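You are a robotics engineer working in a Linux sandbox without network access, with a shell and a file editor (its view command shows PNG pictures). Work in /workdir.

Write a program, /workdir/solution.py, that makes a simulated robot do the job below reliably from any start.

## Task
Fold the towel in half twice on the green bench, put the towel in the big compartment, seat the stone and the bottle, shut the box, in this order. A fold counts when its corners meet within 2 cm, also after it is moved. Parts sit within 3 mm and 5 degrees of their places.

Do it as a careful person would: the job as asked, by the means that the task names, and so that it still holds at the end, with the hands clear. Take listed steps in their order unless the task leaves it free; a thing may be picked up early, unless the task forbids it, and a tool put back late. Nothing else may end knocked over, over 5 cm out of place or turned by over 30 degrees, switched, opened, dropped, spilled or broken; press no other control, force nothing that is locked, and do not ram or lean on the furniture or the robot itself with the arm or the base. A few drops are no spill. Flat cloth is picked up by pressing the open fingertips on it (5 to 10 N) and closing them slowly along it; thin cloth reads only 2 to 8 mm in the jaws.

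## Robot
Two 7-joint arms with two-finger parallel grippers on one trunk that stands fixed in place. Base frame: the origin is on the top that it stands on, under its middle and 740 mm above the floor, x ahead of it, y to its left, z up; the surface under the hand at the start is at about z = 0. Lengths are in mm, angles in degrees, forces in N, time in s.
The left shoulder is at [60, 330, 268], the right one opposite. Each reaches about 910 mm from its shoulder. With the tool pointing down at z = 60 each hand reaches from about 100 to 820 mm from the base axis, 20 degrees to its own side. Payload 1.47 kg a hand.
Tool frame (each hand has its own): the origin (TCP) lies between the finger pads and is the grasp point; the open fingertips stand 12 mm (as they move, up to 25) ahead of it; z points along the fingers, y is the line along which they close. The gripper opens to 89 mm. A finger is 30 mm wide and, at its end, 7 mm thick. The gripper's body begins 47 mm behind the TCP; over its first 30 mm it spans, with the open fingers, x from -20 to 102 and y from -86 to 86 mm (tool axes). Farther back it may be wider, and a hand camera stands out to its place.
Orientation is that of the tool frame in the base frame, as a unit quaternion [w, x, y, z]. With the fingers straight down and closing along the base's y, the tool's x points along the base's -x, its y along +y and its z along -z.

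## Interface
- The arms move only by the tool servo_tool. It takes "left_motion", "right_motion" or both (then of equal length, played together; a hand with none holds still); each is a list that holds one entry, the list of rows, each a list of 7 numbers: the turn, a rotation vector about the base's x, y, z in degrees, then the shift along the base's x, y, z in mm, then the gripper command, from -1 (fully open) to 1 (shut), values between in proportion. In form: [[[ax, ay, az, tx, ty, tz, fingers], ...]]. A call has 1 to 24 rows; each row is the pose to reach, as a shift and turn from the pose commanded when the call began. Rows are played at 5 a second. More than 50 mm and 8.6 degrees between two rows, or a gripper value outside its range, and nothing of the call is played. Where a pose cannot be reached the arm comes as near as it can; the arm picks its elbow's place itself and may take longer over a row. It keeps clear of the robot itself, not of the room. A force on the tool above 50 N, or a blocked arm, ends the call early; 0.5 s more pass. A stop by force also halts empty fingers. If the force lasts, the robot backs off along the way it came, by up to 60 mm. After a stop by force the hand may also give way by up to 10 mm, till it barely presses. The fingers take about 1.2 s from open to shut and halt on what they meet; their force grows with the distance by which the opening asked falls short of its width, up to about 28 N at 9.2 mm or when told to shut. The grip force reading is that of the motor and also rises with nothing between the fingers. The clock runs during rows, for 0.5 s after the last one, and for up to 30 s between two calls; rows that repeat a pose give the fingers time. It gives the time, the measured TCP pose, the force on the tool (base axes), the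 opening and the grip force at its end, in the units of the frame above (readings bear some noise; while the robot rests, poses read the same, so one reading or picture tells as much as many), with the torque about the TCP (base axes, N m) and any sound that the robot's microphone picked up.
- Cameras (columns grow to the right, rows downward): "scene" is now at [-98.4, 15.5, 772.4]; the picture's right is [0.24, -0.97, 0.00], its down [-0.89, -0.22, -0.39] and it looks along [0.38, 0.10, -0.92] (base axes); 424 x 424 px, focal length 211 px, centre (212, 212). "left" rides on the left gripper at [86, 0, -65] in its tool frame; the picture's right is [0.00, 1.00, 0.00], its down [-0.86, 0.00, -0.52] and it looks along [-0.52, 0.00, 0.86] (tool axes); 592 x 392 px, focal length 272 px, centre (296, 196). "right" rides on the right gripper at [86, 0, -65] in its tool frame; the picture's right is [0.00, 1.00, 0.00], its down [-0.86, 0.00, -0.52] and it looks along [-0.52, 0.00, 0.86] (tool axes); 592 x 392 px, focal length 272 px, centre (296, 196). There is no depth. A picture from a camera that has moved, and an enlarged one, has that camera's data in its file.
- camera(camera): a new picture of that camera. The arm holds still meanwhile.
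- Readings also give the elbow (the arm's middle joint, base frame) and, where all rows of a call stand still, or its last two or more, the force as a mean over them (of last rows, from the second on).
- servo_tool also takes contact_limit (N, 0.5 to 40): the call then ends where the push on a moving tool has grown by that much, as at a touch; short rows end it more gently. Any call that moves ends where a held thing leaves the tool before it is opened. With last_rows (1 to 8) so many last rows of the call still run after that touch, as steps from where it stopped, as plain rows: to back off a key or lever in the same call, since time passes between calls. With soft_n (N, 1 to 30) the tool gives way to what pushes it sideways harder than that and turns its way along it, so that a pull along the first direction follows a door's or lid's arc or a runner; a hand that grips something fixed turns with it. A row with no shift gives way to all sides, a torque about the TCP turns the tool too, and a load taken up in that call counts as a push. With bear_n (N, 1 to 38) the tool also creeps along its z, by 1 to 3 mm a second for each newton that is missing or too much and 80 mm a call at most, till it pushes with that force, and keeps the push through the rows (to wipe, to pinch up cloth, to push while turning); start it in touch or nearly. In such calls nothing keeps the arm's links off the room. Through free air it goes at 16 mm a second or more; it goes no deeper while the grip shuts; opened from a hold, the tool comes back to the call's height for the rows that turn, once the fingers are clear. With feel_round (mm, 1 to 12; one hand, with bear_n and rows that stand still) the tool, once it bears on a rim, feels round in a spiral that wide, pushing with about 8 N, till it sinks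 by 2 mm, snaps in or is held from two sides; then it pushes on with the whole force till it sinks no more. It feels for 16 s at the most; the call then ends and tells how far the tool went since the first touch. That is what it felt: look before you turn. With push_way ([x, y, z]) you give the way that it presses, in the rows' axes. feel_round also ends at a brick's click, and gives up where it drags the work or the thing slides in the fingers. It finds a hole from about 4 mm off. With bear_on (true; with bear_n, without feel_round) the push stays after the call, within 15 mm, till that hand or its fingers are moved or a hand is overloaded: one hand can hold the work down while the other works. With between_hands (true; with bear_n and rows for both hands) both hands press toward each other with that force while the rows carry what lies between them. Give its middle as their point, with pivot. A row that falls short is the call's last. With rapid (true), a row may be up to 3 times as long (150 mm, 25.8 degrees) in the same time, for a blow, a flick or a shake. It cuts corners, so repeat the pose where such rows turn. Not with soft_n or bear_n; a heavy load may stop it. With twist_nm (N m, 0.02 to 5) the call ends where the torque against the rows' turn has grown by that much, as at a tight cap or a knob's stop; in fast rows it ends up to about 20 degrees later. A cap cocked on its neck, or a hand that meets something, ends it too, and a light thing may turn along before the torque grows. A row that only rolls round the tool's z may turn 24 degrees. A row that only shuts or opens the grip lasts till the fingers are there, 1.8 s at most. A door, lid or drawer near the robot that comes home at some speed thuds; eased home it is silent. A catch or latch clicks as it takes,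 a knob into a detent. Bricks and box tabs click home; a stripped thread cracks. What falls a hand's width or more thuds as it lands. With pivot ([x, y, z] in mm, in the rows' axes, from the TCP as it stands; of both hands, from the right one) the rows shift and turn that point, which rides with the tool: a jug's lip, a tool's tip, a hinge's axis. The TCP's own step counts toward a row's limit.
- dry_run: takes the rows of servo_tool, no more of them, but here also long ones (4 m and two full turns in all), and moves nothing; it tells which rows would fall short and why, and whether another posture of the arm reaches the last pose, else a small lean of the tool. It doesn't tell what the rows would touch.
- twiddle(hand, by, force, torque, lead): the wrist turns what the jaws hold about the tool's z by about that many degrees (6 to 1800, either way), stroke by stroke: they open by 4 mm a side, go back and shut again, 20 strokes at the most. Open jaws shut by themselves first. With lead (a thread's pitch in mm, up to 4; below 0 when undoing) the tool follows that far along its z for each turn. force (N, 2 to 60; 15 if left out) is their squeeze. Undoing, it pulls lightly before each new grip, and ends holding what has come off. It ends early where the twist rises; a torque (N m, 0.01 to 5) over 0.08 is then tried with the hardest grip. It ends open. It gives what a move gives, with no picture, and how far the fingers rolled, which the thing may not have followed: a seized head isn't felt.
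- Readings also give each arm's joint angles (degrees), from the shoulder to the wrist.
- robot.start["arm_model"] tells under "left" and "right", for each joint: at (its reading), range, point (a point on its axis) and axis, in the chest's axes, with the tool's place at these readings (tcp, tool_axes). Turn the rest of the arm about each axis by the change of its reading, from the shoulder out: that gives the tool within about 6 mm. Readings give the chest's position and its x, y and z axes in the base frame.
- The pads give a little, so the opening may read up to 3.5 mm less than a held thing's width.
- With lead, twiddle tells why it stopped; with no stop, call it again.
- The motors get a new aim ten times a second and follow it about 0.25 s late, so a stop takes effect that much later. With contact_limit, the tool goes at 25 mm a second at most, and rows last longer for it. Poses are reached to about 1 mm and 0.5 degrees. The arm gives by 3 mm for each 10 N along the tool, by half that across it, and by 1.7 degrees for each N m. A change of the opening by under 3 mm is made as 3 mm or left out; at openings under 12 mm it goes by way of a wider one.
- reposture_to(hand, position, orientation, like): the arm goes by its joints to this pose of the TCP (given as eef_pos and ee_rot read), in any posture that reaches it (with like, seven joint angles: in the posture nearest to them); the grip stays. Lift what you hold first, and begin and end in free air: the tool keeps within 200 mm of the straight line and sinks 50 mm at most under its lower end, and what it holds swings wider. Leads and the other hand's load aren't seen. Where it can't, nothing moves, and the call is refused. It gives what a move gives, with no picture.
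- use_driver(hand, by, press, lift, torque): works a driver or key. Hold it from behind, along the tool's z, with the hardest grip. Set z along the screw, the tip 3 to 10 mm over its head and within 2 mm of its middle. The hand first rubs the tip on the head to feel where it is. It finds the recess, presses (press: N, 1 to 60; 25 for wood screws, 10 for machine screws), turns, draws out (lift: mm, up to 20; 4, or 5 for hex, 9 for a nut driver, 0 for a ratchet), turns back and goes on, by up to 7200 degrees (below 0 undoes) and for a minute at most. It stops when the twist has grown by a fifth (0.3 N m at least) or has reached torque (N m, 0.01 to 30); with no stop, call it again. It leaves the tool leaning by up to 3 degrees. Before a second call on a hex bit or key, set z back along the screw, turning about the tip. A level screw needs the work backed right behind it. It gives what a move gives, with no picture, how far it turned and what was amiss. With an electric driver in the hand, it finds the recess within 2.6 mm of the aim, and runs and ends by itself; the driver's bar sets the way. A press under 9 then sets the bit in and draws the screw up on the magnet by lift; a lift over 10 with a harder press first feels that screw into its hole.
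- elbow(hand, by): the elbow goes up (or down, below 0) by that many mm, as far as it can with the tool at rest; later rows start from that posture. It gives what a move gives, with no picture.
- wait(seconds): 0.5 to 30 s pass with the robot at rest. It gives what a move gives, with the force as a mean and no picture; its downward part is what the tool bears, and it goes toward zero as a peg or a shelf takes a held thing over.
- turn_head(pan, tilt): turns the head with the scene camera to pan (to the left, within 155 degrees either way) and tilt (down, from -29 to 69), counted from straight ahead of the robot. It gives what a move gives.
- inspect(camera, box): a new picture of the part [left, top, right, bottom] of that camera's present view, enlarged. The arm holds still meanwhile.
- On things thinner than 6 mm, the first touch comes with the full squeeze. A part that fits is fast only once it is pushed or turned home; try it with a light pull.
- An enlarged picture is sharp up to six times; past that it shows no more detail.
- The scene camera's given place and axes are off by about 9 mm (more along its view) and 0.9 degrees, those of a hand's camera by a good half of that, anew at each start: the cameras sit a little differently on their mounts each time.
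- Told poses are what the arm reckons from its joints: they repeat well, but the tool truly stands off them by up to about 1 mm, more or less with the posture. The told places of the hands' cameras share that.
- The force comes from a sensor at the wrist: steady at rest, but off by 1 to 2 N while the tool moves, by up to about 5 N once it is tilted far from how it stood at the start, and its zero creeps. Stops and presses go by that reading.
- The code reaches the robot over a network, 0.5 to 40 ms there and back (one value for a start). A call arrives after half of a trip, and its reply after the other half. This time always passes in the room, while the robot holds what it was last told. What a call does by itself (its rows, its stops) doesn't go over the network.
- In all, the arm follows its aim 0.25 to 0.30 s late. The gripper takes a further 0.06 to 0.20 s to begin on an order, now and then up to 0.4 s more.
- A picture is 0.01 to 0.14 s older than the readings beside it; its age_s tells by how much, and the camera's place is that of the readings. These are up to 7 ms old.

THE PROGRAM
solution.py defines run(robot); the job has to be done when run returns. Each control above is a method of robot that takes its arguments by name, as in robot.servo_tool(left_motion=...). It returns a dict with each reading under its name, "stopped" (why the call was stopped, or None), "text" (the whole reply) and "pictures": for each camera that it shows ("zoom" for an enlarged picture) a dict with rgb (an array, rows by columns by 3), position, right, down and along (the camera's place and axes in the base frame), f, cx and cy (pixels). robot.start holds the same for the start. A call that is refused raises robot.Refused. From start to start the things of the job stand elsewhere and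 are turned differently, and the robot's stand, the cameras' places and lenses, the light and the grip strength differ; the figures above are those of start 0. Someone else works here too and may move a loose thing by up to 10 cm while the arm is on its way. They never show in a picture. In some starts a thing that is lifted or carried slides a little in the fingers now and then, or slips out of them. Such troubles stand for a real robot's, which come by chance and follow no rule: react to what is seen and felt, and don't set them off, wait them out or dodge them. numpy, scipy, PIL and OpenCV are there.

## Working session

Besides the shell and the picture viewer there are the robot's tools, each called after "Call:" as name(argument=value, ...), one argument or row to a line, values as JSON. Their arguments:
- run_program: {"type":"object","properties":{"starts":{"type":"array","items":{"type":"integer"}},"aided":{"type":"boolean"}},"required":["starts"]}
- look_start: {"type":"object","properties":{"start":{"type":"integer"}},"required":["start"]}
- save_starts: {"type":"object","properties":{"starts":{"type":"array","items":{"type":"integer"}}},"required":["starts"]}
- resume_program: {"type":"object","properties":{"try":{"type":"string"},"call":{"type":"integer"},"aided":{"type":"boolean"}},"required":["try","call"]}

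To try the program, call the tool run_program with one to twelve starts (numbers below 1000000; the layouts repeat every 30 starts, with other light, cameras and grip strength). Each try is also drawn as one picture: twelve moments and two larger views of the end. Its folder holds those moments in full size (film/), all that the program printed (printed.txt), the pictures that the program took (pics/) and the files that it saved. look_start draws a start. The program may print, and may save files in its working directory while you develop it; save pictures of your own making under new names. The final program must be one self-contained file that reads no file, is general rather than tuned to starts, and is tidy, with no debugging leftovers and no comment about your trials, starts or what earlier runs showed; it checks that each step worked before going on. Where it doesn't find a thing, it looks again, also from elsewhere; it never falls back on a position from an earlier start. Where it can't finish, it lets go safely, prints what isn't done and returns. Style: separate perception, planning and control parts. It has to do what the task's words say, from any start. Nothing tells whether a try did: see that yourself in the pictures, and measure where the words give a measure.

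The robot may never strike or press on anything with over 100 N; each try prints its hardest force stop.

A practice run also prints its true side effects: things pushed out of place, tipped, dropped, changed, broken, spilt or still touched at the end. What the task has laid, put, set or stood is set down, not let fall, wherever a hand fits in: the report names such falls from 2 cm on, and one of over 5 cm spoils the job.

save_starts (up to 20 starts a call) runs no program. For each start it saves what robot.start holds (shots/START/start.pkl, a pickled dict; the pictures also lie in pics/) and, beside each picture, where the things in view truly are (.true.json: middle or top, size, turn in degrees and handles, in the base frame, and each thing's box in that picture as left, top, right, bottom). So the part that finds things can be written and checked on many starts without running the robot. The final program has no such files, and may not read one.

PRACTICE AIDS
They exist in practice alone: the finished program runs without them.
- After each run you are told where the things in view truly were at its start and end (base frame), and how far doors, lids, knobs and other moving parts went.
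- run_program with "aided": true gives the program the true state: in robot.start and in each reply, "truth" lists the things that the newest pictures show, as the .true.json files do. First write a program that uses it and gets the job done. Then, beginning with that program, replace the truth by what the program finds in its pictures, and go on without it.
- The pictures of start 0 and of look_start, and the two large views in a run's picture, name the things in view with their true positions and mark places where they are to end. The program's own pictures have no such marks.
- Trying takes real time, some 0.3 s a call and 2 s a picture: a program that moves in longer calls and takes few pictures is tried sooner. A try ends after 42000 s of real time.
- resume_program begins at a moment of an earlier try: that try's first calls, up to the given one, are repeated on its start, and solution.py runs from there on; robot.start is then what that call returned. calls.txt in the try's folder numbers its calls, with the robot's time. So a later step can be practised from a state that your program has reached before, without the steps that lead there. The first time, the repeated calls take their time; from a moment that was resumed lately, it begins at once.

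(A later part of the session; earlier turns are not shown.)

```bash
cd /workdir && cat src/h_control.py src/i_unfurl.py
```

```text
# ======================================================================================
# Control
# ======================================================================================

def persist(step, tries):
    """Repeats a step, which looks anew each time, till it goes through."""
    for tries_left in range(tries - 1, -1, -1):
        try:
            return step()
        except Trouble:
            if not tries_left:
                raise


class Arms:
    """Moves the arms and keeps the last readings and the commanded poses."""

    ROWS_PER_CALL = 21

    def __init__(self, robot):
        self.robot = robot
        self.reply = robot.start
        self.aim = {hand: self.pose(hand) for hand in HANDS}
        self.opening = {hand: min(self.width(hand) + 0.1, FULL_OPENING) for hand in HANDS}
        self.refused = []

    def pose(self, hand):
        w, x, y, z = self.reply[f"{hand}_ee_rot"]
        return Pose(np.array(self.reply[f"{hand}_eef_pos"], float), Rotation.from_quat([x, y, z, w]).as_matrix())

    def joints(self, hand):
        return np.array(self.reply[f"{hand}_joint angles"], float) * JOINT_SIGNS[hand]

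    def width(self, hand):
        return float(self.reply[f"{hand}_grip_width"])

    def holds_cloth(self, hand):
        return self.opening[hand] < 1 and self.width(hand) > 0.8

    def force(self, hand):
        return np.array(self.reply[f"{hand}_wrist_force"], float)

    def load(self, hand):
        """The force on the tool and the moment about its origin, in N and N mm."""
        return np.array([self.reply[f"{hand}_wrist_force"], self.reply[f"{hand}_moment"]], float) * [[1], [1000]]

    def _rows(self, hand, poses, openings):
        """The rows for these poses; a hand that has fallen behind catches up over several of them."""
        aim, last, rows = self.aim[hand], self.aim[hand], []
        for pose, opening in zip(poses, openings):
            shift, swing = pose.point - last.point, turn_vector(pose.axes @ last.axes.T)
            part = 1 / max(1.0, norm(shift) / 49.0, norm(swing) / 8.5)
            last = Pose(last.point + part * shift, turn_matrix(part * swing) @ last.axes)
            rows.append([*turn_vector(last.axes @ aim.axes.T), *(last.point - aim.point), np.clip(1 - 2 * opening / FULL_OPENING, -1, 1)])
        return [np.array(rows).tolist()]

    def play(self, paths, openings=None, lenient=False, **options):
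        """Plays a list of poses for each given hand. Returns whether a touch that was asked for ended it.

        With `lenient` the hands go on when something leaves their fingers or they fall a little short of a pose.
        """
        count = max(len(path) for path in paths.values())
        paths = {hand: list(path) + [path[-1]] * (count - len(path)) for hand, path in paths.items()}
        grips = {hand: np.broadcast_to((openings or self.opening)[hand], count) for hand in paths}
        first = 0
        while first < count:
            part = slice(first, min(first + self.ROWS_PER_CALL, count))
            motions = {f"{hand}_motion": self._rows(hand, paths[hand][part], grips[hand][part]) for hand in paths}
            try:
                self.reply = self.robot.servo_tool(**motions, **options)
            except self.robot.Refused as refusal:
                raise Trouble(f"a move was refused: {refusal}")
            stopped = self.reply["stopped"] or ""
            hitch = re.search(r"row (\d+).*left the tool", stopped) if stopped else re.search(r"out of reach.*?row (\d+)", self.reply["text"])
            first = min(first + max(int(hitch[1]), 1), part.stop) if hitch else part.stop
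            for hand in paths:
                self.opening[hand] = float(grips[hand][first - 1])
                lost = stopped or hitch or "bear_n" in options or "soft_n" in options
                self.aim[hand] = self.pose(hand) if lost else paths[hand][first - 1]
            if "as much as was asked" in stopped or "feel_round" in options:
                return True
            near = all(norm(self.pose(hand).point - paths[hand][first - 1].point) < (80 if stopped else 30) for hand in paths)
            if (stopped or hitch) and not (lenient and hitch and near):
                raise Trouble(stopped or "out of reach")
        return False

    def move(self, goals, step=45.0, settle=0, **options):
        """Takes the given hands on straight ways to their goals, all arriving together."""
        count = max(len(straight(self.aim[hand], goal, step)) for hand, goal in goals.items())
        return self.play({hand: straight(self.aim[hand], goal, count=count) + [goal] * settle
                          for hand, goal in goals.items()}, **options)

    def shift(self, hand, shift, **options):
        return self.move({hand: self.aim[hand].shifted(shift)}, **options)

    def settle(self, hand, goal):
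        """Moves to `goal` and takes up what the arm falls short of it."""
        self.move({hand: goal}, settle=1)
        pose = self.pose(hand)
        self.move({hand: Pose(2 * goal.point - pose.point, goal.axes @ pose.axes.T @ goal.axes)}, settle=1)

    def grip(self, openings, rows=1):
        ramps = {hand: np.linspace(self.opening[hand], opening, rows + 1)[1:] for hand, opening in openings.items()}
        self.play({hand: [self.aim[hand]] * rows for hand in openings}, ramps, lenient=True)

    def open(self, hand):
        if self.opening[hand] < FULL_OPENING - 0.5:
            self.grip({hand: FULL_OPENING})

    def reposture(self, hand, joints):
        pose = arm_chain(hand, joints)[2]
        x, y, z, w = Rotation.from_matrix(pose.axes).as_quat()
        try:
            self.reply = self.robot.reposture_to(hand=hand, position=pose.point.tolist(), orientation=[w, x, y, z],
                                                 like=(joints * JOINT_SIGNS[hand]).tolist())
        except self.robot.Refused as refusal:
            self.refused.append((hand, joints))
            raise Trouble(f"a posture was refused: {refusal}")
        arrived = norm(self.pose(hand).point - pose.point) < 4.0
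        self.aim[hand] = pose if arrived else self.pose(hand)
        if self.reply["stopped"] or not arrived:
            raise Trouble(self.reply["stopped"] or "the arm did not reach its posture")

    def wait(self, seconds):
        self.reply = self.robot.wait(seconds=seconds)


class Eyes:
    """Takes the pictures and learns how the cameras sit on their mounts."""

    def __init__(self, arms):
        self.arms = arms
        self.mounts = {name: [] for name in (*HANDS, "scene")}
        self.last = {}

    def _view(self, name, picture):
        mount = np.median(self.mounts[name], axis=0) if self.mounts[name] else np.zeros(6)
        return View(picture, mount, self.last[name].bench_tint if name in self.last else None)

    def look(self, name):
        view = self._view(name, self.arms.robot.camera(camera=name)["pictures"][name])
        if name in HANDS and self.arms.width(name) > FULL_OPENING - 1 and len(self.mounts[name]) < 7:
            mount = hand_camera_mount(view, self.arms.pose(name), self.arms.width(name))
            if mount is not None:
                self.mounts[name].append(mount)
                view = view.mounted(np.median(self.mounts[name], axis=0))
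        self.last[name] = view
        return view

    def turn_head(self, pan, tilt):
        self.arms.reply = self.arms.robot.turn_head(pan=float(pan), tilt=tilt)
        return self.look("scene")

    def enlarge(self, name, points):
        """A new picture of that part of a camera's last view in which these points lie."""
        whole = self.last[name]
        pixels, size = whole.project(points), np.array(whole.rgb.shape[1::-1])
        sides = size * min((np.ptp(pixels, axis=0) / size).max(), 1.0)
        first = ((pixels.min(0) + pixels.max(0) - sides) / 2).clip(0, size - sides)
        box = [int(value) for value in (*first, *(first + sides))]
        return self._view(name, self.arms.robot.inspect(camera=name, box=box)["pictures"]["zoom"])


class Workplace:
    """Keeps what is known about the bench and takes the hands safely about it."""

    def __init__(self, robot):
        self.arms = Arms(robot)
        self.eyes = Eyes(self.arms)
        self.bench = self.wall = self.towel = None
        self.things = {}

    @property
    def room(self):
        prisms = {name: thing.prism for name, thing in self.things.items()}
        if self.towel is not None:
            prisms["towel"] = self.towel.prism
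        point, normal = self.wall
        return Room(self.bench, [(point + normal * (20.0 if self.eyes.mounts["scene"] else 50.0), normal)], prisms,
                    self.arms.refused)

    def _route(self, hand, joints, load=None):
        arms = self.arms
        room = self.room.without(load.name) if load else self.room
        points = arms.pose(hand).inward(load.skin) if load else None

        def gap_of(postures):
            return posture_gap(hand, postures, room, arms.joints(other(hand)), arms.width(hand), points)

        route = find_route(hand, arms.joints(hand), joints, gap_of, room)
        if route is None:
            arms.refused.append((hand, joints))
            raise Trouble(f"no clear way for the {hand} arm")
        return route

    def go(self, hand, joints, load=None):
        if np.abs(joints - self.arms.joints(hand)).max() > 1.0:
            for posture in self._route(hand, joints, load):
                self.arms.reposture(hand, posture)

    @staticmethod
    def _posture(hand, pose):
        joints = upright_posture(hand, pose)
        if joint_slack(joints) < 0:
            raise Trouble(f"the {hand} arm cannot take that pose")
        return joints

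    def travel(self, hand, pose, load=None):
        self.go(hand, self._posture(hand, pose), load)

    def steer(self, hand, pose):
        """Like `travel`, but slowly and with the tool led all along its way."""
        route = [self.arms.joints(hand), *self._route(hand, self._posture(hand, pose))]
        if len(route) > 2: note("STEER detour", hand, np.round(route))
        way = np.concatenate([np.linspace(start, goal, int(norm(goal - start) / 7) + 2)[1:] for start, goal in zip(route, route[1:])])
        self.arms.play({hand: [arm_chain(hand, joints)[2] for joints in way] + [pose] * 2}, lenient=True)

    def rise(self, *hands):
        """Takes the hands up from the bench, round whatever part of the robot is over them."""
        for _ in range(3):
            low = {hand: self.arms.aim[hand].at(125.0) for hand in hands if self.arms.aim[hand].point[2] < 115.0}
            try:
                return low and self.arms.move(low)
            except Trouble:
                for hand in low:
                    self._give_way(hand)

    def rest(self, *hands):
        """Takes the hands out of the way; where one is in the other's way, it parts them first."""
        self.rise(*hands)
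        order = sorted(hands, key=lambda hand: norm(self.arms.aim[hand].point - SHOULDER[hand]))
        for tries_left in range(5, -1, -1):
            try:
                for hand in order:
                    self.go(hand, resting_posture(hand))
                return
            except Trouble:
                self.arms.refused[:] = [(arm, joints) for arm, joints in self.arms.refused if (joints != resting_posture(arm)).any()]
                if not tries_left:
                    raise
                self._give_way(hand)
                order = [other(hand), hand]

    def _give_way(self, hand):
        """Rights a hand and shifts it a little, the way that gives its arm the most room."""
        arms, aim = self.arms, self.arms.aim[hand]
        axes = turn_matrix(35 * np.cross(UP, aim.axes[:, 2])) @ aim.axes
        goals = [Pose(aim.point + 40 * unit(way), axes) for way in itertools.product((-1, 0, 1), (-1, 0, 1), (0, 1))]
        postures = np.array([follow(hand, arms.joints(hand), [goal])[0] for goal in goals])
        margins = np.minimum(arm_margin(hand, postures, self.room.without("towel").with_open_box(), arms.width(hand)),
                             arms_gap({hand: postures, other(hand): arms.joints(other(hand))}) - 33)
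        with contextlib.suppress(Trouble):
            arms.move({hand: goals[margins.argmax()]}, step=15.0, lenient=True)

    def _aim_camera(self, target, distance, avoid=None):
        """Points a hand's camera at a target from well away from the point `avoid`. Returns the hand, or None."""
        for hand in sorted(HANDS * 2, key=lambda hand: abs(norm(target - SHOULDER[hand]) - 480)):
            joints = looking_posture(hand, target, distance, self.room, self.arms.joints(hand), avoid)
            if joints is not None:
                self.rest(other(hand))
                self.rise(hand)
                with contextlib.suppress(Trouble):
                    self.go(hand, joints)
                    self.arms.open(hand)
                    return hand
        self.rest(*HANDS)
        self.overlook()
        return None

    def overlook(self):
        return self.eyes.turn_head(self.bench.centre[1] / 15 if self.bench else 0.0, 62.0)

    def look_at(self, target, distance=340.0, avoid=None):
        hand = self._aim_camera(target, distance, avoid)
        return self.eyes.look(hand) if hand else self.eyes.enlarge("scene", target + drum(200, 0, 40))

    def scan(self, points, distance):
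        """Three enlarged pictures of some points from a row of places, and then one of all that is round them."""
        arms, target = self.arms, (points.min(0) + points.max(0)) / 2
        hand = self._aim_camera(target, distance) or self._aim_camera(target, 400.0)
        if hand is None:
            raise Trouble("no hand gets a look at the towel")
        whole, start = self.eyes.look(hand), arms.aim[hand]
        shifts = np.linspace(-0.38, 0.38, 11)[:, None] * distance * start.axes[:, 1]
        ends = []
        for way in (shifts[5::-1], shifts[5:]):
            postures = follow(hand, arms.joints(hand), [start.shifted(shift) for shift in way])
            gaps = posture_gap(hand, postures, self.room, arms.joints(other(hand)))
            ends.append(way[np.cumprod(np.minimum(posture_margin(hand, postures, self.room), gaps - 10)[1:] > 0).sum()])
        views = []
        for shift in np.linspace(*ends, 3)[[0, 2, 1]]:
            arms.move({hand: start.shifted(shift)}, settle=2, lenient=True)
            views.append(self.eyes.enlarge(hand, points - shift))
        return views + [whole]

    def _note(self, views, names):
        """Notes where the views show the named things."""
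        found = [find_thing(view, name, self.bench) for view in views for name in names]
        for thing, _ in sorted(found, key=lambda match: -match[1]):
            if thing and thing.name not in self.things and all(
                    known.prism.distance(thing.centre) > 0 for known in self.things.values()):
                self.things[thing.name] = turn_insert_ahead(views, thing) if thing.name == "box" else thing

    def search(self, names, looks):
        """Looks for things anew: with the head, then with the hands wherever the bare bench has not been seen."""
        for name in names:
            self.things.pop(name, None)
        self.rest(*HANDS)
        self.overlook()
        views = overview = [self.eyes.enlarge("scene", at_height(self.bench.outward((along, 0.0)), 0.0) + drum(330, 0, 40))
                            for along in (-290.0, 0.0, 290.0)]
        unseen = replace(self.bench, size=np.subtract(self.bench.size, 60)).lattice(20)
        for looks_left in range(looks, -1, -1):
            self._note(views, [name for name in names if name not in self.things])
            for view in views:
                points = at_height(unseen, 0.0)
                unseen = unseen[(view.sample(view.material("bench"), view.project(points)) < 0.5) | (view.pixel_size(points) > 2.4)]
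            hidden = unseen[self.room.without("towel").clearance(unseen) > 12]
            if set(names) <= set(self.things) or not len(hidden) or not looks_left:
                break
            near = norm(hidden[:, None] - hidden) < 130
            spot = hidden[near[near.sum(1).argmax()]].mean(0)
            views = [self.look_at(at_height(spot, 0.0))]
            unseen = unseen[norm(unseen - spot) > 110]
        return overview

    def measure(self, name):
        """Looks at a thing from near by; searches the bench, the box and the lid if it is not where it was."""
        if name not in self.things or not self.look_round(self.things[name]):
            last = self.things.get(name)
            self.search([name], 10)
            guesses = [self.things[name]] if name in self.things else []
            guesses += [Thing(name, standing(prism.centre, last.yaw if last else 0.0))
                        for prism in self.room.without(name, "stone", "bottle").prisms.values()]
            if not any(self.look_round(guess) for guess in guesses):
                raise Trouble(f"the {name} was not found")
        return self.things[name]

    def look_round(self, guess):
        """Looks for a thing near a guess, from two sides if need be. Returns whether it is found."""
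        name, target = guess.name, at_height(guess.centre, 20.0)
        distance = 340.0 if name in ("box", "lid") else 270.0
        views = []
        for _ in range(2):
            views.append(self.look_at(target, distance, views[0].pose.point if views else None))
            if self.recognise(views[-1], guess):
                return True
        thing = name != "box" and locate_roughly(views, name, guess.centre, guess.yaw)
        if thing:
            self.things[name] = thing
        return bool(thing)

    def recognise(self, view, guess):
        """Notes where a view shows a thing lying on the bare bench near a guess. Returns whether it does."""
        name = guess.name
        thing, support = fit_thing([view], name, (*guess.centre, guess.yaw), standing if guess.upright else lying)
        if support < 0.6 or not looks_right(view, thing):
            thing, _ = find_thing(view, name, disc(guess.centre, 250.0))
        others = self.room.without(name, "towel", "stone", "bottle").prisms.values() if name != "box" else ()
        if thing is None or any(prism.distance(thing.prism.lattice(20)).min() < -6 for prism in others):
            return False
        self.things[name] = turn_insert_ahead([view], thing) if name == "box" else thing
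        return True

    def find_towel(self, near=None):
        """Looks at the towel till nearly all of its outline has been seen against the bench, and then scans it."""
        if near is None:
            self.rest(*HANDS)
            near = Towel([self.overlook()], self.bench).prism.centre
        views = []
        for _ in range(3):
            views.append(self.look_at(at_height(near, 0.0), 500.0, views[-1].pose.point if views else None))
            self.towel = Towel(views, self.bench)
            if (~self.towel.free).sum() < 60:
                break
            near = (self.towel.prism.centre + self.towel.outline[~self.towel.free].mean(0)) / 2
        self._note(views, [name for name in SEATS if name not in self.things])
        rim = self.towel.outline + 25 * unit(self.towel.outline - self.towel.prism.centre)
        distance = np.clip(1.15 * norm(np.array(self.towel.prism.size)), 360.0, 500.0)
        self.towel = Towel(self.scan(at_height(rim, 5.0), distance) + views * (len(views) > 1), self.bench)
        return self.towel

    def _learn_mount(self, hand):
        """Shows a hand's camera its open fingers before one background after another."""
        self.arms.open(hand)
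        for wrist in (0.0, 100.0, -100.0, 50.0, -50.0):
            if len(self.eyes.mounts[hand]) < 3:
                self.go(hand, np.r_[resting_posture(hand)[:6], wrist])
                self.eyes.look(hand)
        self.rest(hand)

    def survey(self):
        self.bench, self.wall = find_bench(self.overlook())
        self.rest(*HANDS)
        for hand in HANDS:
            self._learn_mount(hand)
        self.bench, self.wall = find_bench(self.overlook())
        overview = self.search(["box", "lid"], 5)
        self.eyes.mounts["scene"] = [scene_camera_mount(overview, [self.measure("lid"), self.measure("box")])]
        self.eyes.last["scene"] = self.eyes.last["scene"].mounted(self.eyes.mounts["scene"][0])
        self.bench, self.wall = find_bench(self.eyes.last["scene"])
        self.search(["stone", "bottle"], 5)


class Unfurler:
    """Gets a pinched towel to hang from two neighbouring corners, each held by its faces."""

    ENTRY, END, DEPTH, GAP = 25.0, 270.0, 16.0, 5.0
    OPENINGS, SWINGS = (50.0, 36.0, 64.0), (0.0, 30.0, 15.0)

    def __init__(self, place, meeting):
        self.place, self.arms, self.eyes, self.meeting = place, place.arms, place.eyes, meeting
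        self.runner, self.holder = meeting.runner, meeting.holder

    def _move(self, goals, step=25.0, settle=1, **options):
        return self.arms.move(goals, step, settle, lenient=True, **options)

    def _check_grip(self, hand):
        if not self.arms.holds_cloth(hand):
            raise Trouble("the towel is not in the fingers")

    def _clamp(self, hand):
        """Shuts a hand, a second time if it halts on a twist of the cloth. Returns whether it holds a single layer."""
        arms = self.arms
        for again in (False, True):
            if again:
                arms.grip({hand: 14.0}, rows=2)
            arms.play({hand: [arms.aim[hand]] * 2}, {hand: 0.0}, lenient=True)
            if arms.width(hand) < 3.6:
                break
        note("clamp", hand, arms.width(hand))
        return arms.holds_cloth(hand) and arms.width(hand) < 2.3

    def _side_view(self):
        tool = self.arms.pose(self.runner)
        return self.eyes.enlarge("scene", tool.outward(cuboid(250, 2, -110, 140))), tool

    def _take_corner(self, opening):
        """Turns the pinch level, so that the corner stands out from it, and shuts the holder on it. Returns whether it is caught."""
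        arms, place, meeting, runner, holder = self.arms, self.place, self.meeting, self.runner, self.holder
        place.steer(runner, meeting.offering(0.0, 25.0))
        self._move({runner: meeting.offering(0.0)})
        self._check_grip(runner)
        arms.grip({holder: opening})
        place.steer(holder, meeting.taking(90.0))
        peek("offer", meeting)
        self._move({holder: meeting.taking(0.0)}, 15.0)
        peek("around", meeting)
        arms.grip({holder: 14.0}, rows=4)
        if self._clamp(holder):
            return True
        self._withdraw(holder)
        return False

    def _withdraw(self, hand):
        self.arms.grip({hand: 50.0}, rows=3)
        self._move({hand: self.arms.aim[hand].shifted(-90 * self.arms.aim[hand].axes[:, 2])}, 20.0, settle=0)

    def _narrow(self, gap):
        """Brings the runner's pads so near each other that the cloth slides between them."""
        self.arms.grip({self.runner: gap}, rows=4)
        if self.arms.width(self.runner) < gap - 0.5:
            self.arms.grip({self.runner: 2 * gap - self.arms.width(self.runner)})
        if self.arms.width(self.runner) > gap + 3:
            note("entered jam", self.arms.width(self.runner))
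            raise Trouble("the hem of the towel stands across the fingers")

    def _run_down(self):
        """Runs down the hem, steering so that it stays well between the pads, and shuts on its end. Returns its depth there."""
        gauge, out = None, -14.0
        self._move({self.runner: self.meeting.running(out, self.ENTRY)}, 15.0)
        self._narrow(self.GAP)
        note("entered", self.arms.width(self.runner))
        log = []
        for length in np.linspace(self.ENTRY, self.END, 9)[1:]:
            out = min(out + 3.0, length / 2)
            goal = {self.runner: self.meeting.running(out, np.sqrt(length ** 2 - out ** 2))}
            if self._move(goal, 10.0, contact_limit=4.0):
                log.append("snag")
                self.arms.grip({self.runner: 11.0}, rows=2)
                if self._move(goal, 10.0, contact_limit=4.0):
                    note("lost", *log)
                    raise Trouble("the hem of the towel is caught in the fingers")
                self._narrow(self.GAP)
            self._check_grip(self.holder)
            sight = self._side_view()
            gauge = gauge or HemGauge(*sight)
            depth = gauge.depth(*sight)
            log.append(f"{out:.0f}:{depth:.0f}" + f"({gauge.fit:.2f} {gauge.row} {gauge.column})" * (not log))
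            if depth < 4.0:
                note("lost", *log)
                raise Trouble("the hem of the towel was lost")
            out += np.clip(depth - self.DEPTH, -10.0, 15.0)
        note("ran", *log)
        if not self._clamp(self.runner):
            raise Trouble("the second corner of the towel was not caught")
        return depth

    def _reach_second_corner(self, swing):
        self._check_grip(self.holder)
        self._withdraw(self.runner)
        self.place.steer(self.holder, self.meeting.holding(swing))
        self.place.steer(self.runner, self.meeting.running(130.0, 30.0))
        self.arms.wait(0.5)
        peek("hang", self.meeting)
        return self._run_down()

    def unfurl(self):
        """Returns how deep the runner holds the hem."""
        self.eyes.turn_head(self.meeting.top[1] / 8, 46.0)
        if not any(self._take_corner(opening) for opening in self.OPENINGS):
            raise Trouble("the corner of the towel was not caught")
        swings = iter(self.SWINGS)
        depth = persist(lambda: self._reach_second_corner(next(swings)), len(self.SWINGS))
        peek("ran", self.meeting)
        return depth

    def give_up(self):
        """Leaves the towel hanging from one hand. Returns that hand."""
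        keeper = self.holder if self.arms.holds_cloth(self.holder) else self.runner
        if norm(self.arms.aim[other(keeper)].point[:2] - self.meeting.top[:2]) < 160:
            self._withdraw(other(keeper))
        self.place.rest(other(keeper))
        self._check_grip(keeper)
        return keeper
```

```bash
cd /workdir && cat src/a_head.py | sed -n 1,251p
```

```text
"""Fold the towel twice, pack the cleaning kit and shut its box.

Lengths are in mm and angles in degrees, in the robot's base frame, unless a name says otherwise.
The file has four parts: perception (pictures to poses), planning (poses to motions),
control (motions to robot calls) and the job, which ties them together step by step.
"""
import contextlib
import copy
import itertools
import re
from dataclasses import dataclass, field, replace
from functools import cached_property

import cv2
import numpy as np
from scipy import ndimage
from scipy.optimize import least_squares
from scipy.spatial.transform import Rotation

HANDS = ("left", "right")
SIDES = {"left": 1, "right": -1}
UP = np.array([0.0, 0.0, 1.0])
FULL_OPENING = 89.0


class Trouble(Exception):
    """A step did not work out; the caller may look again and retry."""


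# ======================================================================================
# Geometry shared by all parts
# ======================================================================================

def other(hand):
    return HANDS[hand == "left"]


def unit(vector):
    vector = np.asarray(vector, float)
    return vector / np.maximum(np.linalg.norm(vector, axis=-1, keepdims=True), 1e-9)


def norm(vector):
    return np.linalg.norm(vector, axis=-1)


def heading(vector):
    vector = np.asarray(vector, float)
    return np.degrees(np.arctan2(vector[..., 1], vector[..., 0]))


def direction(angle):
    angle = np.radians(angle)
    return np.stack([np.cos(angle), np.sin(angle)], -1)


def left_of(vector):
    vector = np.asarray(vector, float)
    return np.stack([-vector[..., 1], vector[..., 0]], -1)


def wrap(angle, period=360.0):
    return (angle + period / 2) % period - period / 2


def at_height(xy, z):
    xy = np.asarray(xy, float)[..., :2]
    return np.concatenate([xy, np.broadcast_to(z, xy.shape[:-1])[..., None]], -1)


def placed(frames, along, across=0.0, turned=0.0):
    """The frames that lie ahead of and to the left of the given ones. A frame on the bench is (x, y, facing)."""
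    ahead = direction(frames[..., 2])
    return np.concatenate([frames[..., :2] + along * ahead + across * left_of(ahead), frames[..., 2:3] + turned], -1)


def moved(frame, origin, goals):
    """Where a frame gets to if it goes along with one that moves from `origin` to `goals`."""
    return placed(goals, *Rect(origin[:2], origin[2], (0, 0)).inward(frame), frame[2] - origin[2])


def turn(axis, angle):
    """Rotation matrices about the axis 0, 1 or 2, for one angle or an array of angles."""
    angle = np.radians(angle)
    i, j = (axis + 1) % 3, (axis + 2) % 3
    matrix = np.zeros(np.shape(angle) + (3, 3))
    matrix[..., axis, axis] = 1.0
    matrix[..., i, i] = matrix[..., j, j] = np.cos(angle)
    matrix[..., j, i] = np.sin(angle)
    matrix[..., i, j] = -matrix[..., j, i]
    return matrix


def turn_vector(matrix):
    return Rotation.from_matrix(matrix).as_rotvec(degrees=True)


def turn_matrix(vector):
    return Rotation.from_rotvec(vector, degrees=True).as_matrix()


FINGERS_DOWN = np.diag([-1.0, 1.0, -1.0])


def tool_axes(yaw, pitch=0.0, roll=0.0):
    """Fingers down with the camera on the side opposite to `yaw`; a positive pitch leans the wrist that way too."""
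    return turn(2, yaw) @ turn(0, roll) @ turn(1, pitch) @ FINGERS_DOWN


def tip_length(opening):
    """How far the fingertips stand ahead of the tool's origin; the fingers swing on links of 55 mm."""
    return np.sqrt(55.0 ** 2 - (opening / 2 - 9.0) ** 2) - 30.0


@dataclass
class Pose:
    point: np.ndarray
    axes: np.ndarray

    def shifted(self, shift):
        return Pose(self.point + shift, self.axes)

    def at(self, z):
        return Pose(at_height(self.point, z), self.axes)

    def outward(self, local):
        return self.point + np.asarray(local, float) @ self.axes.T

    def inward(self, points):
        return (np.asarray(points, float) - self.point) @ self.axes

    def then(self, local):
        return Pose(self.point + (self.axes @ local.point[..., None])[..., 0], self.axes @ local.axes)

    def __getitem__(self, index):
        return Pose(self.point[index], self.axes[index])

    def inverse(self):
        return Pose(-self.point @ self.axes, self.axes.T)


@dataclass
class Rect:
    """An upright prism on the bench: a rectangle with its first side along `yaw`, grown all round by `rim`."""
    centre: np.ndarray
    yaw: float
    size: tuple
    height: float = 0.0
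    rim: float = 0.0

    def outward(self, local):
        local = np.asarray(local, float)
        along = direction(self.yaw)
        return self.centre + local[..., :1] * along + local[..., 1:2] * left_of(along)

    def inward(self, points):
        along = direction(self.yaw)
        return (np.asarray(points, float)[..., :2] - self.centre) @ np.stack([along, left_of(along)], 1)

    def corners(self):
        return self.outward(np.array([[1, 1], [-1, 1], [-1, -1], [1, -1]]) * (np.array(self.size) / 2 + self.rim))

    def lattice(self, spacing):
        steps = [np.linspace(-side / 2, side / 2, int(side / spacing) + 2) for side in self.size]
        return self.outward(np.stack(np.meshgrid(*steps), -1).reshape(-1, 2))

    def distance(self, points):
        """Signed distance from the outline, negative inside."""
        along, across = np.moveaxis(np.abs(self.inward(points)) - np.array(self.size) / 2, -1, 0)
        return np.sqrt(along.clip(0) ** 2 + across.clip(0) ** 2) + np.maximum(along, across).clip(max=0) - self.rim


def disc(centre, radius, height=0.0):
    return Rect(np.asarray(centre, float)[:2], 0.0, (0.0, 0.0), height, radius)


def bounding_rect(points, height=0.0):
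    centre, size, yaw = cv2.minAreaRect(np.asarray(points, np.float32)[:, :2].copy())
    if size[0] < size[1]:
        size, yaw = size[::-1], yaw + 90
    return Rect(np.array(centre), yaw, size, height)


def cuboid(length, width, low, high):
    return np.array(list(itertools.product((-length / 2, length / 2), (-width / 2, width / 2), (low, high))))


def drum(radius, low, high):
    return np.concatenate([at_height(radius * direction(np.arange(0, 360, 15)), z) for z in (low, high)])


# ======================================================================================
# The things of the job and the fixed parts of the robot
# ======================================================================================

BOTTLE_BODY, BOTTLE_CAP = drum(13.9, 0, 30.5), drum(6.9, 35, 44.3)
HULLS = {"box": cuboid(202, 264, 0, 62), "shut box": cuboid(202, 264, 0, 67), "lid": cuboid(202, 264, 6, 11),
         "stone": cuboid(75, 25, 0, 25), "bottle": np.r_[BOTTLE_BODY, BOTTLE_CAP]}
KNOB = drum(15, 11, 39)
BOX_WALL, BOX_FLOOR, INSERT_TOP = 7.0, 6.0, 20.0
COMPARTMENT = Rect(np.array([0.0, -31.0]), 0.0, (188.0, 188.0))
SEATS = {"stone": (37.6, 88.15, 8.0), "bottle": (-50.05, 89.9, 8.0), "lid": (0.0, 0.0, 56.0)}
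POCKETS = {"stone": cuboid(76.6, 26.4, 12, 12) + SEATS["stone"], "bottle": drum(14.8, 12, 12) + SEATS["bottle"]}
TOWEL_SIDE = 300.0
SHOULDER = {"left": np.array([60.0, 330.0, 268.0]), "right": np.array([60.0, -330.0, 268.0])}
FEET = [disc((x, side * 330), radius, height) for x, radius, height in ((60, 63, 14), (60, 50, 268), (-15, 25, 60))
        for side in (1, -1)] + [disc((0, 0), 46, 100)]


@dataclass
class Thing:
    """A rigid thing; its pose is that of the middle of its underside."""
    name: str
    pose: Pose

    @property
    def upright(self):
        return self.pose.axes[2, 2] > 0.9

    @property
    def yaw(self):
        return float(heading(self.pose.axes[:, 0 if self.upright else 2]))

    @property
    def prism(self):
        points = self.pose.outward(np.r_[HULLS[self.name], KNOB] if self.name == "lid" else HULLS[self.name])
        return bounding_rect(points, points[:, 2].max())

    @property
    def centre(self):
        return self.prism.centre

    @property
    def floor(self):
        """The height of what it rests on."""
        return self.pose.point[2] - (0.0 if self.upright else 14.0)

    @property
    def skin(self):
        """Points all over its top and its underside."""
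        low = self.pose.outward(HULLS[self.name])[:, 2].min()
        return np.concatenate([at_height(self.prism.lattice(45), z) for z in (low, self.prism.height)])


def standing(xy, yaw, z=0.0):
    return Pose(at_height(xy, z), turn(2, yaw))


def lying(xy, yaw, z=0.0):
    """The pose of the bottle on its side, with its middle over `xy` and its cap towards `yaw`."""
    return Pose(at_height(xy - 22.5 * direction(yaw), z + 14.0), turn(2, yaw) @ turn(1, 90))
```

```bash
cd /workdir && cat src/e_arm.py src/f_route.py; cat dev/e74.py; cat dev/ed.py
```

```text
# ======================================================================================
# Planning: the arms and the room
# ======================================================================================

JOINT_SIGNS = {"left": np.array([-1, 1, -1, 1, -1, 1, -1]), "right": np.ones(7)}
JOINT_LOW = np.array([-175, -116, -175, -3, -175, -95, -175])
JOINT_HIGH = np.array([175, 118, 175, 181, 175, 178, 175])
LINKS = np.array([[0, 0, 0], [0, 0, 0], [52.5, 0, 293], [-77.5, 0, 342.5], [0, 0, 0], [-76, 0, 97], [0, 0, 150]])
# Spheres round the links: joint, place in that joint's axes, radius.
ARM_SPHERES = [(1, (0, 55, 0), 55), (1, (0, -55, 0), 55), (1, (0, 0, 100), 80), (1, (0, 0, 200), 58),
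               (2, (52, 50, 293), 50), (2, (52, -50, 293), 50), (2, (15, 0, 260), 58),
               (3, (-77, 0, 60), 58), (3, (-77, 0, 150), 48), (3, (-77, 0, 240), 55),
               (5, (0, 35, 0), 44), (5, (0, -35, 0), 44), (5, (-76, 0, 0), 42), (5, (-76, 0, 60), 42),
               (6, (0, 14, 30), 40), (6, (0, -14, 30), 40), (6, (0, 25, 76), 29), (6, (0, -25, 76), 29),
               (6, (-86, 0, 85), 22), (6, (42, 0, 53), 22), (6, (0, 0, 125), 20), (6, (0, 0, 158), 17)]
SPHERE_JOINTS = np.array([sphere[0] for sphere in ARM_SPHERES])
SPHERE_PLACES = np.array([sphere[1] for sphere in ARM_SPHERES], float)
SPHERE_RADII = np.array([sphere[2] for sphere in ARM_SPHERES], float)
WRIST_SPHERES = slice(9, 16)
# The fixed parts of the robot, as upright or leaning rods: foot, head, radius.
POSTS = [((60, 330, 0), (60, 330, 268), 50), ((60, -330, 0), (60, -330, 268), 50),
         ((0, 0, 0), (0, 0, 30), 46), ((0, 0, 60), (-162, 0, 730), 24)]


def gripper_points(opening):
    """Points on the skin of the fingers, their linkage, the gripper's body and its camera, in tool axes."""
    tip, half = tip_length(opening), opening / 2
    side = [(14, half + 6, tip), (15, half + 12.5, tip - 10), (15, half + 12.5, tip - 28), (15, half + 15, tip - 45),
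            (12, half + 30, tip - 54), (12, 50 + 0.4 * opening, -38), (26, 50, -47), (26, 0, -47)]
    points = [(x * sx, y * sy, z) for x, y, z in side for sx in (-1, 0, 1) for sy in (-1, 1)]
    points += [(x, y, -49) for x in (70, 102) for y in (-16, 16)]
    return np.stack([np.stack(np.broadcast_arrays(*point, tip)[:3], -1) for point in points], -2)


def arm_chain(hand, joints):
    """Origins and axes of the seven joints, and the tool's pose, for any array of postures."""
    joints = np.asarray(joints, float)
    origin, frame = np.broadcast_to(SHOULDER[hand], joints.shape[:-1] + (3,)), np.eye(3)
    origins, frames = [], []
    for index in range(7):
        frame = frame @ turn(2 - index % 2, joints[..., index])
        origins.append(origin)
        frames.append(frame)
        origin = origin + frame @ LINKS[index]
    return np.stack(origins, -2), np.stack(frames, -3), Pose(origin, frame * [-1, -1, 1])


def arm_spheres(hand, joints):
    origins, frames, _ = arm_chain(hand, joints)
    return origins[..., SPHERE_JOINTS, :] + (frames[..., SPHERE_JOINTS, :, :] @ SPHERE_PLACES[..., None])[..., 0]


def upright_posture(hand, pose):
    """Joint angles with the elbow straight up for any array of poses; NaN where the arm is too short."""
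    point = np.asarray(pose.point, float)
    ahead = np.broadcast_to(pose.axes[..., 2], point.shape)
    flange = point - 247.0 * ahead - SHOULDER[hand]
    upper, lower = norm(LINKS[2]), norm(LINKS[3])
    forearm = outward = unit(flange * [1, 1, 0])
    with np.errstate(invalid="ignore"):
        for last in [False] * 13 + [True]:
            offset = unit(forearm - ahead * (forearm * ahead).sum(-1, keepdims=True))
            wrist = flange - offset * np.where((offset * outward).sum(-1, keepdims=True) > -0.3, 76.0, -76.0)
            span = norm(wrist)
            cosines = np.stack([(upper ** 2 + span ** 2 - lower ** 2) / (2 * upper * span),
                                (lower ** 2 + span ** 2 - upper ** 2) / (2 * lower * span)])
            bends = np.degrees(np.arccos(cosines if last else cosines.clip(-1, 1)))
            slope = np.degrees(np.arctan2(norm(wrist[..., :2]), wrist[..., 2]))
            swing, lift, reach = heading(wrist), slope - bends[0] - 10.16, slope + bends[1] + 12.75
            frame = turn(2, swing) @ turn(1, reach)
            forearm = frame[..., 2]
        rest = np.swapaxes(frame, -1, -2) @ (pose.axes * [-1, -1, 1])
        bent = np.sign((offset * (flange - wrist)).sum(-1, keepdims=True))
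        joints = np.stack([swing, lift, 0 * swing, reach - lift, heading(bent * rest[..., 2]),
                           bent[..., 0] * np.degrees(np.arccos(rest[..., 2, 2].clip(-1, 1))),
                           heading(bent * rest[..., 2, :] * [-1, 1, 1])], -1)
        return np.where(norm(arm_chain(hand, joints)[2].point - point)[..., None] < 1.0, joints, np.nan)


def follow(hand, joints, poses):
    """The postures that the arm goes through along rows: it moves its joints as little as it can."""
    joints, postures = np.array(joints, float), []
    for pose in poses:
        for _ in range(3):
            origins, frames, tool = arm_chain(hand, joints)
            axes = np.array([frames[index][:, 2 - index % 2] for index in range(7)])
            jacobian = np.vstack([np.cross(axes, tool.point - origins).T / 1000, axes.T])
            error = np.r_[(pose.point - tool.point) / 1000, np.radians(turn_vector(pose.axes @ tool.axes.T))]
            step = jacobian.T @ np.linalg.solve(jacobian @ jacobian.T + 1e-5 * np.eye(6), error)
            joints = joints + np.degrees(step.clip(-0.3, 0.3))
        reached = norm(arm_chain(hand, joints)[2].point - pose.point) < 3.0
        postures.append(joints if reached else joints * np.nan)
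    return np.array(postures)


def joint_slack(joints):
    return np.nan_to_num(np.minimum(joints - JOINT_LOW, JOINT_HIGH - joints).min(-1), nan=-90.0)


def arms_gap(joints):
    left, right = (arm_spheres(hand, joints[hand]) for hand in HANDS)
    squares = (left ** 2).sum(-1)[..., None] + (right ** 2).sum(-1)[..., None, :] - 2 * left @ np.swapaxes(right, -1, -2)
    gaps = np.sqrt(np.abs(squares)) - (SPHERE_RADII[:, None] + SPHERE_RADII)
    return np.nan_to_num(gaps.min((-1, -2)), nan=-99.0)


def room_gap(hand, joints, walls):
    """Least distance of the arm from the walls (point, inward normal) and from the robot's fixed parts."""
    spheres = arm_spheres(hand, joints)
    gaps = [((spheres[..., :2] - point) @ normal - SPHERE_RADII).min(-1) for point, normal in walls]
    for foot, head, radius in POSTS:
        rod = np.subtract(head, foot)
        own = norm(np.subtract(head, SHOULDER[hand])) < 1
        chosen = SPHERE_JOINTS >= 5 if own else SPHERE_JOINTS >= 0
        offsets = spheres[..., chosen, :] - foot
        along = (offsets @ rod / (rod @ rod)).clip(0, 1)[..., None]
        gaps.append((norm(offsets - along * rod) - radius - SPHERE_RADII[chosen]).min(-1))
    return np.nan_to_num(np.min(gaps, axis=0), nan=-99.0)


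def reach_slack(joints):
    """How much farther the arm could stretch."""
    return np.nan_to_num(649.0 * (1 - np.cos(np.radians(joints[..., 3] - 22.9) / 2)) - 3.0, nan=-99.0)


def things_gap(pose, local_points, prisms):
    """Least distance from the prisms of points that ride with the tool."""
    points = pose.point[..., None, :] + local_points @ np.swapaxes(pose.axes, -1, -2)
    gap = np.full(points.shape[:-2], 999.0)
    for prism in prisms:
        gap = np.minimum(gap, np.maximum(prism.distance(points), points[..., 2] - prism.height).min(-1))
    return np.nan_to_num(gap, nan=-99.0)


def straight(start, goal, step=45.0, count=None):
    """Poses on the straight way from `start` (left out) to `goal`."""
    shift, twist = goal.point - start.point, turn_vector(goal.axes @ start.axes.T)
    count = count or int(max(1, np.ceil(norm(shift) / step), np.ceil(norm(twist) / 8.0)))
    return [Pose(start.point + shift * part, turn_matrix(twist * part) @ start.axes)
            for part in np.arange(1, count + 1) / count]


@dataclass
class Room:
    """What the arms have to keep clear of: walls as (point, inward normal), named prisms, refused (hand, joints)."""
    bench: Rect
    walls: list
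    prisms: dict
    refused: list = field(default_factory=list)

    def without(self, *names):
        return replace(self, prisms={name: prism for name, prism in self.prisms.items() if name not in names})

    def with_open_box(self):
        """The same room with the four walls of the box in place of its whole body."""
        if "box" not in self.prisms:
            return self
        box = self.prisms["box"]
        length, width = box.size
        sides = [((end * (length - BOX_WALL) / 2, 0), (BOX_WALL, width)) for end in (-1, 1)]
        sides += [((0, end * (width - BOX_WALL) / 2), (length, BOX_WALL)) for end in (-1, 1)]
        walls = {index: Rect(box.outward(middle), box.yaw, size, box.height) for index, (middle, size) in enumerate(sides)}
        return replace(self, prisms={**self.without("box").prisms, **walls})

    def clearance(self, points):
        """How far points on the bench lie from its edge and from all that stands on it."""
        return np.min([-self.bench.distance(points)] + [prism.distance(points) for prism in [*self.prisms.values(), *FEET]], 0)


def posture_gap(hand, joints, room, other_joints, opening=FULL_OPENING, load=None):
    """Least distance of a travelling arm from everything; `load` has points of a held thing, in tool axes."""
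    tool = arm_chain(hand, joints)[2]
    prisms = [*room.prisms.values(), *FEET, disc((0, 0), 2000.0, HULLS["box"][:, 2].max())]
    gaps = [room_gap(hand, joints, room.walls), things_gap(tool, gripper_points(opening), prisms),
            arms_gap({hand: joints, other(hand): other_joints})]
    if load is not None:
        walls = [Rect(point - 500 * normal, heading(normal), (1000, 4000), 2000.0) for point, normal in room.walls]
        gaps.append(things_gap(tool, load, prisms + walls + [disc((-30, 0), 50, 500)]))
        points = tool.point[..., None, :] + load[::2] @ np.swapaxes(tool.axes, -1, -2)
        for arm, posture, last in ((hand, joints, 3), (other(hand), other_joints, 6)):
            distances = norm(points[..., None, :] - arm_spheres(arm, posture)[..., None, SPHERE_JOINTS <= last, :])
            gaps.append((distances - SPHERE_RADII[SPHERE_JOINTS <= last]).min((-1, -2)))
    return np.min(gaps, axis=0)


def posture_margin(hand, joints, room, opening=FULL_OPENING):
    """How far a posture is from those that the robot cannot or will not take beside the resting other arm."""
    spheres = arm_spheres(hand, joints)[..., WRIST_SPHERES, :]
    margins = [3 * (joint_slack(joints) - 3), reach_slack(joints), room_gap(hand, joints, room.walls) - 13,
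               things_gap(arm_chain(hand, joints)[2], gripper_points(opening), FEET[2:4]) - 21,
               arms_gap({hand: joints, other(hand): resting_posture(other(hand))}) - 32, 3 * (joints[..., 5] - 6)]
    for prism in [*room.prisms.values(), disc((0, 0), 2000.0)]:
        gaps = np.maximum(prism.distance(spheres), spheres[..., 2] - prism.height) - SPHERE_RADII[WRIST_SPHERES]
        margins.append(3 * gaps.min(-1))
    margins += [3 * (np.abs(joints - posture).max(-1) - 12) for arm, posture in room.refused if arm == hand]
    return np.nan_to_num(np.min(margins, axis=0), nan=-99.0)


def tucked_posture(hand, swing, radius, height, wrist):
    point = at_height(SHOULDER[hand][:2] + radius * direction(swing), height)
    joints = upright_posture(hand, Pose(point, tool_axes(swing + 180)))
    joints[[0, 6]] = swing, wrist
    return joints


def leg_is_plain(hand, postures):
    """Whether the tool stays so near its straight line that the arm takes this leg as it is."""
    points = arm_chain(hand, postures)[2].point
    line = points[-1] - points[0]
    along = ((points - points[0]) @ line / max(line @ line, 1.0)).clip(0, 1)[:, None]
    sag = min(points[0, 2], points[-1, 2]) - points[:, 2].min()
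    return norm(points - points[0] - along * line).max() < 160.0 and sag < 35.0


def find_route(hand, start, goal, gap_of, room):
    """Postures to pass on the way to `goal` so that `gap_of` stays wide, or None."""
    wanted = min(35.0, gap_of(start) - 3.0, gap_of(goal) - 3.0)
    routes = [[]]
    for parts in ([0.5], [0.0], [1.0], [0.0, 1.0], [0.25, 0.75], [0.0, 0.5, 1.0], [0.0, 0.33, 0.67, 1.0]):
        for radius, height in itertools.product((430, 340, 260, 210), (180, 300, 420)):
            between = [start + (goal - start) * part for part in parts]
            routes.append([tucked_posture(hand, joints[0], radius, height, joints[6]) for joints in between])
    routes = [[start, *route, goal] for route in routes]
    best, best_gap = None, min(8.0, wanted)
    for route in sorted(routes, key=lambda route: (np.abs(np.diff(route, axis=0)).max(1) + 35).sum()):
        legs = [np.linspace(a, b, int(np.abs(b - a)[:6].max() / 3 + abs(b[6] - a[6]) / 12) + 3)
                for a, b in zip(route, route[1:])]
        gap = gap_of(np.concatenate(legs)).min()
        if gap > best_gap - 1e-6 and all(leg_is_plain(hand, leg) for leg in legs) and all(
                posture_margin(hand, posture, room) > 0 for posture in route[1:-1]):
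            best, best_gap = route[1:], gap
            if gap >= wanted:
                break
    return best


def resting_posture(hand):
    side = 1 if hand == "left" else -1
    return tucked_posture(hand, side * 55.0, 320.0, 260.0, 0.0)
LIMIT = 1150
def _feel3(self, frame, floor):
    h = self.hands[0]; over = PAT.state(frame[None], 0.0, floor + 24.0)
    self._glide([PAT.state(frame[None], 0.0, self.state[0, 3]), over], 20.0, settle=3); f0 = self.arms.force(h)[2]
    self._glide([self._at_height(floor + 7.0)], 6.0, contact_limit=4.0); out = [f0]
    for F in (1.5, 3.0, 6.0):
        self._play([self._at_height(self._tip_height())] * 9, bear_n=F); out += [self._tip_height() - floor, self.arms.force(h)[2]]
    self._glide([over], 20.0); _S['feel'] = [round(float(x), 2) for x in out]
    return out[3]
Folder._feel = _feel3
def _check3(self, stroke, stack, floor):
    if not floor: note('BARE', _S['feel'])
    tw('tips', stack); L = []
    for ahead, aside in (*self.TIP_REACHES, (17, 17), (22, 22), (9, 9)):
        L.append(self._feel(placed(stack, ahead - 7.0, stroke.side * (aside - 15.0)), floor) - self.bare)
        self.eyes.look(self.hands[0]); K = Rect(stack[:2], stack[2], (0, 0)).inward(KK()) * [1, stroke.side]
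        note('PROBE', floor, (ahead, aside), _S['feel'], ((ahead, aside) - K).round(1).tolist())
    self._glide([self._at_height(90.0)], 20.0); peek2('felt', self); D = tw('felt', stack); note('FELT', stroke.side, self.bare, *L); HIST.append(f'{D[5]}~{max(L[:3]):.2f}')
    if floor: raise TimeoutError
    if D[5] > 26:
        self.station = None; raise Trouble('corners')
Folder._check_tips = _check3
def sub(path, old, new):
    path='/workdir/src/'+path if '/' not in path else path
    s=open(path).read(); assert s.count(old)==1, (path, old[:60], s.count(old)); open(path,'w').write(s.replace(old,new))
def between(path, start, end, new):
    path='/workdir/src/'+path if '/' not in path else path
    s=open(path).read(); assert s.count(start)==1,(path,start,s.count(start)); i=s.index(start); j=s.index(end,i+1) if end else len(s)
    open(path,'w').write(s[:i]+new+s[j:])
```

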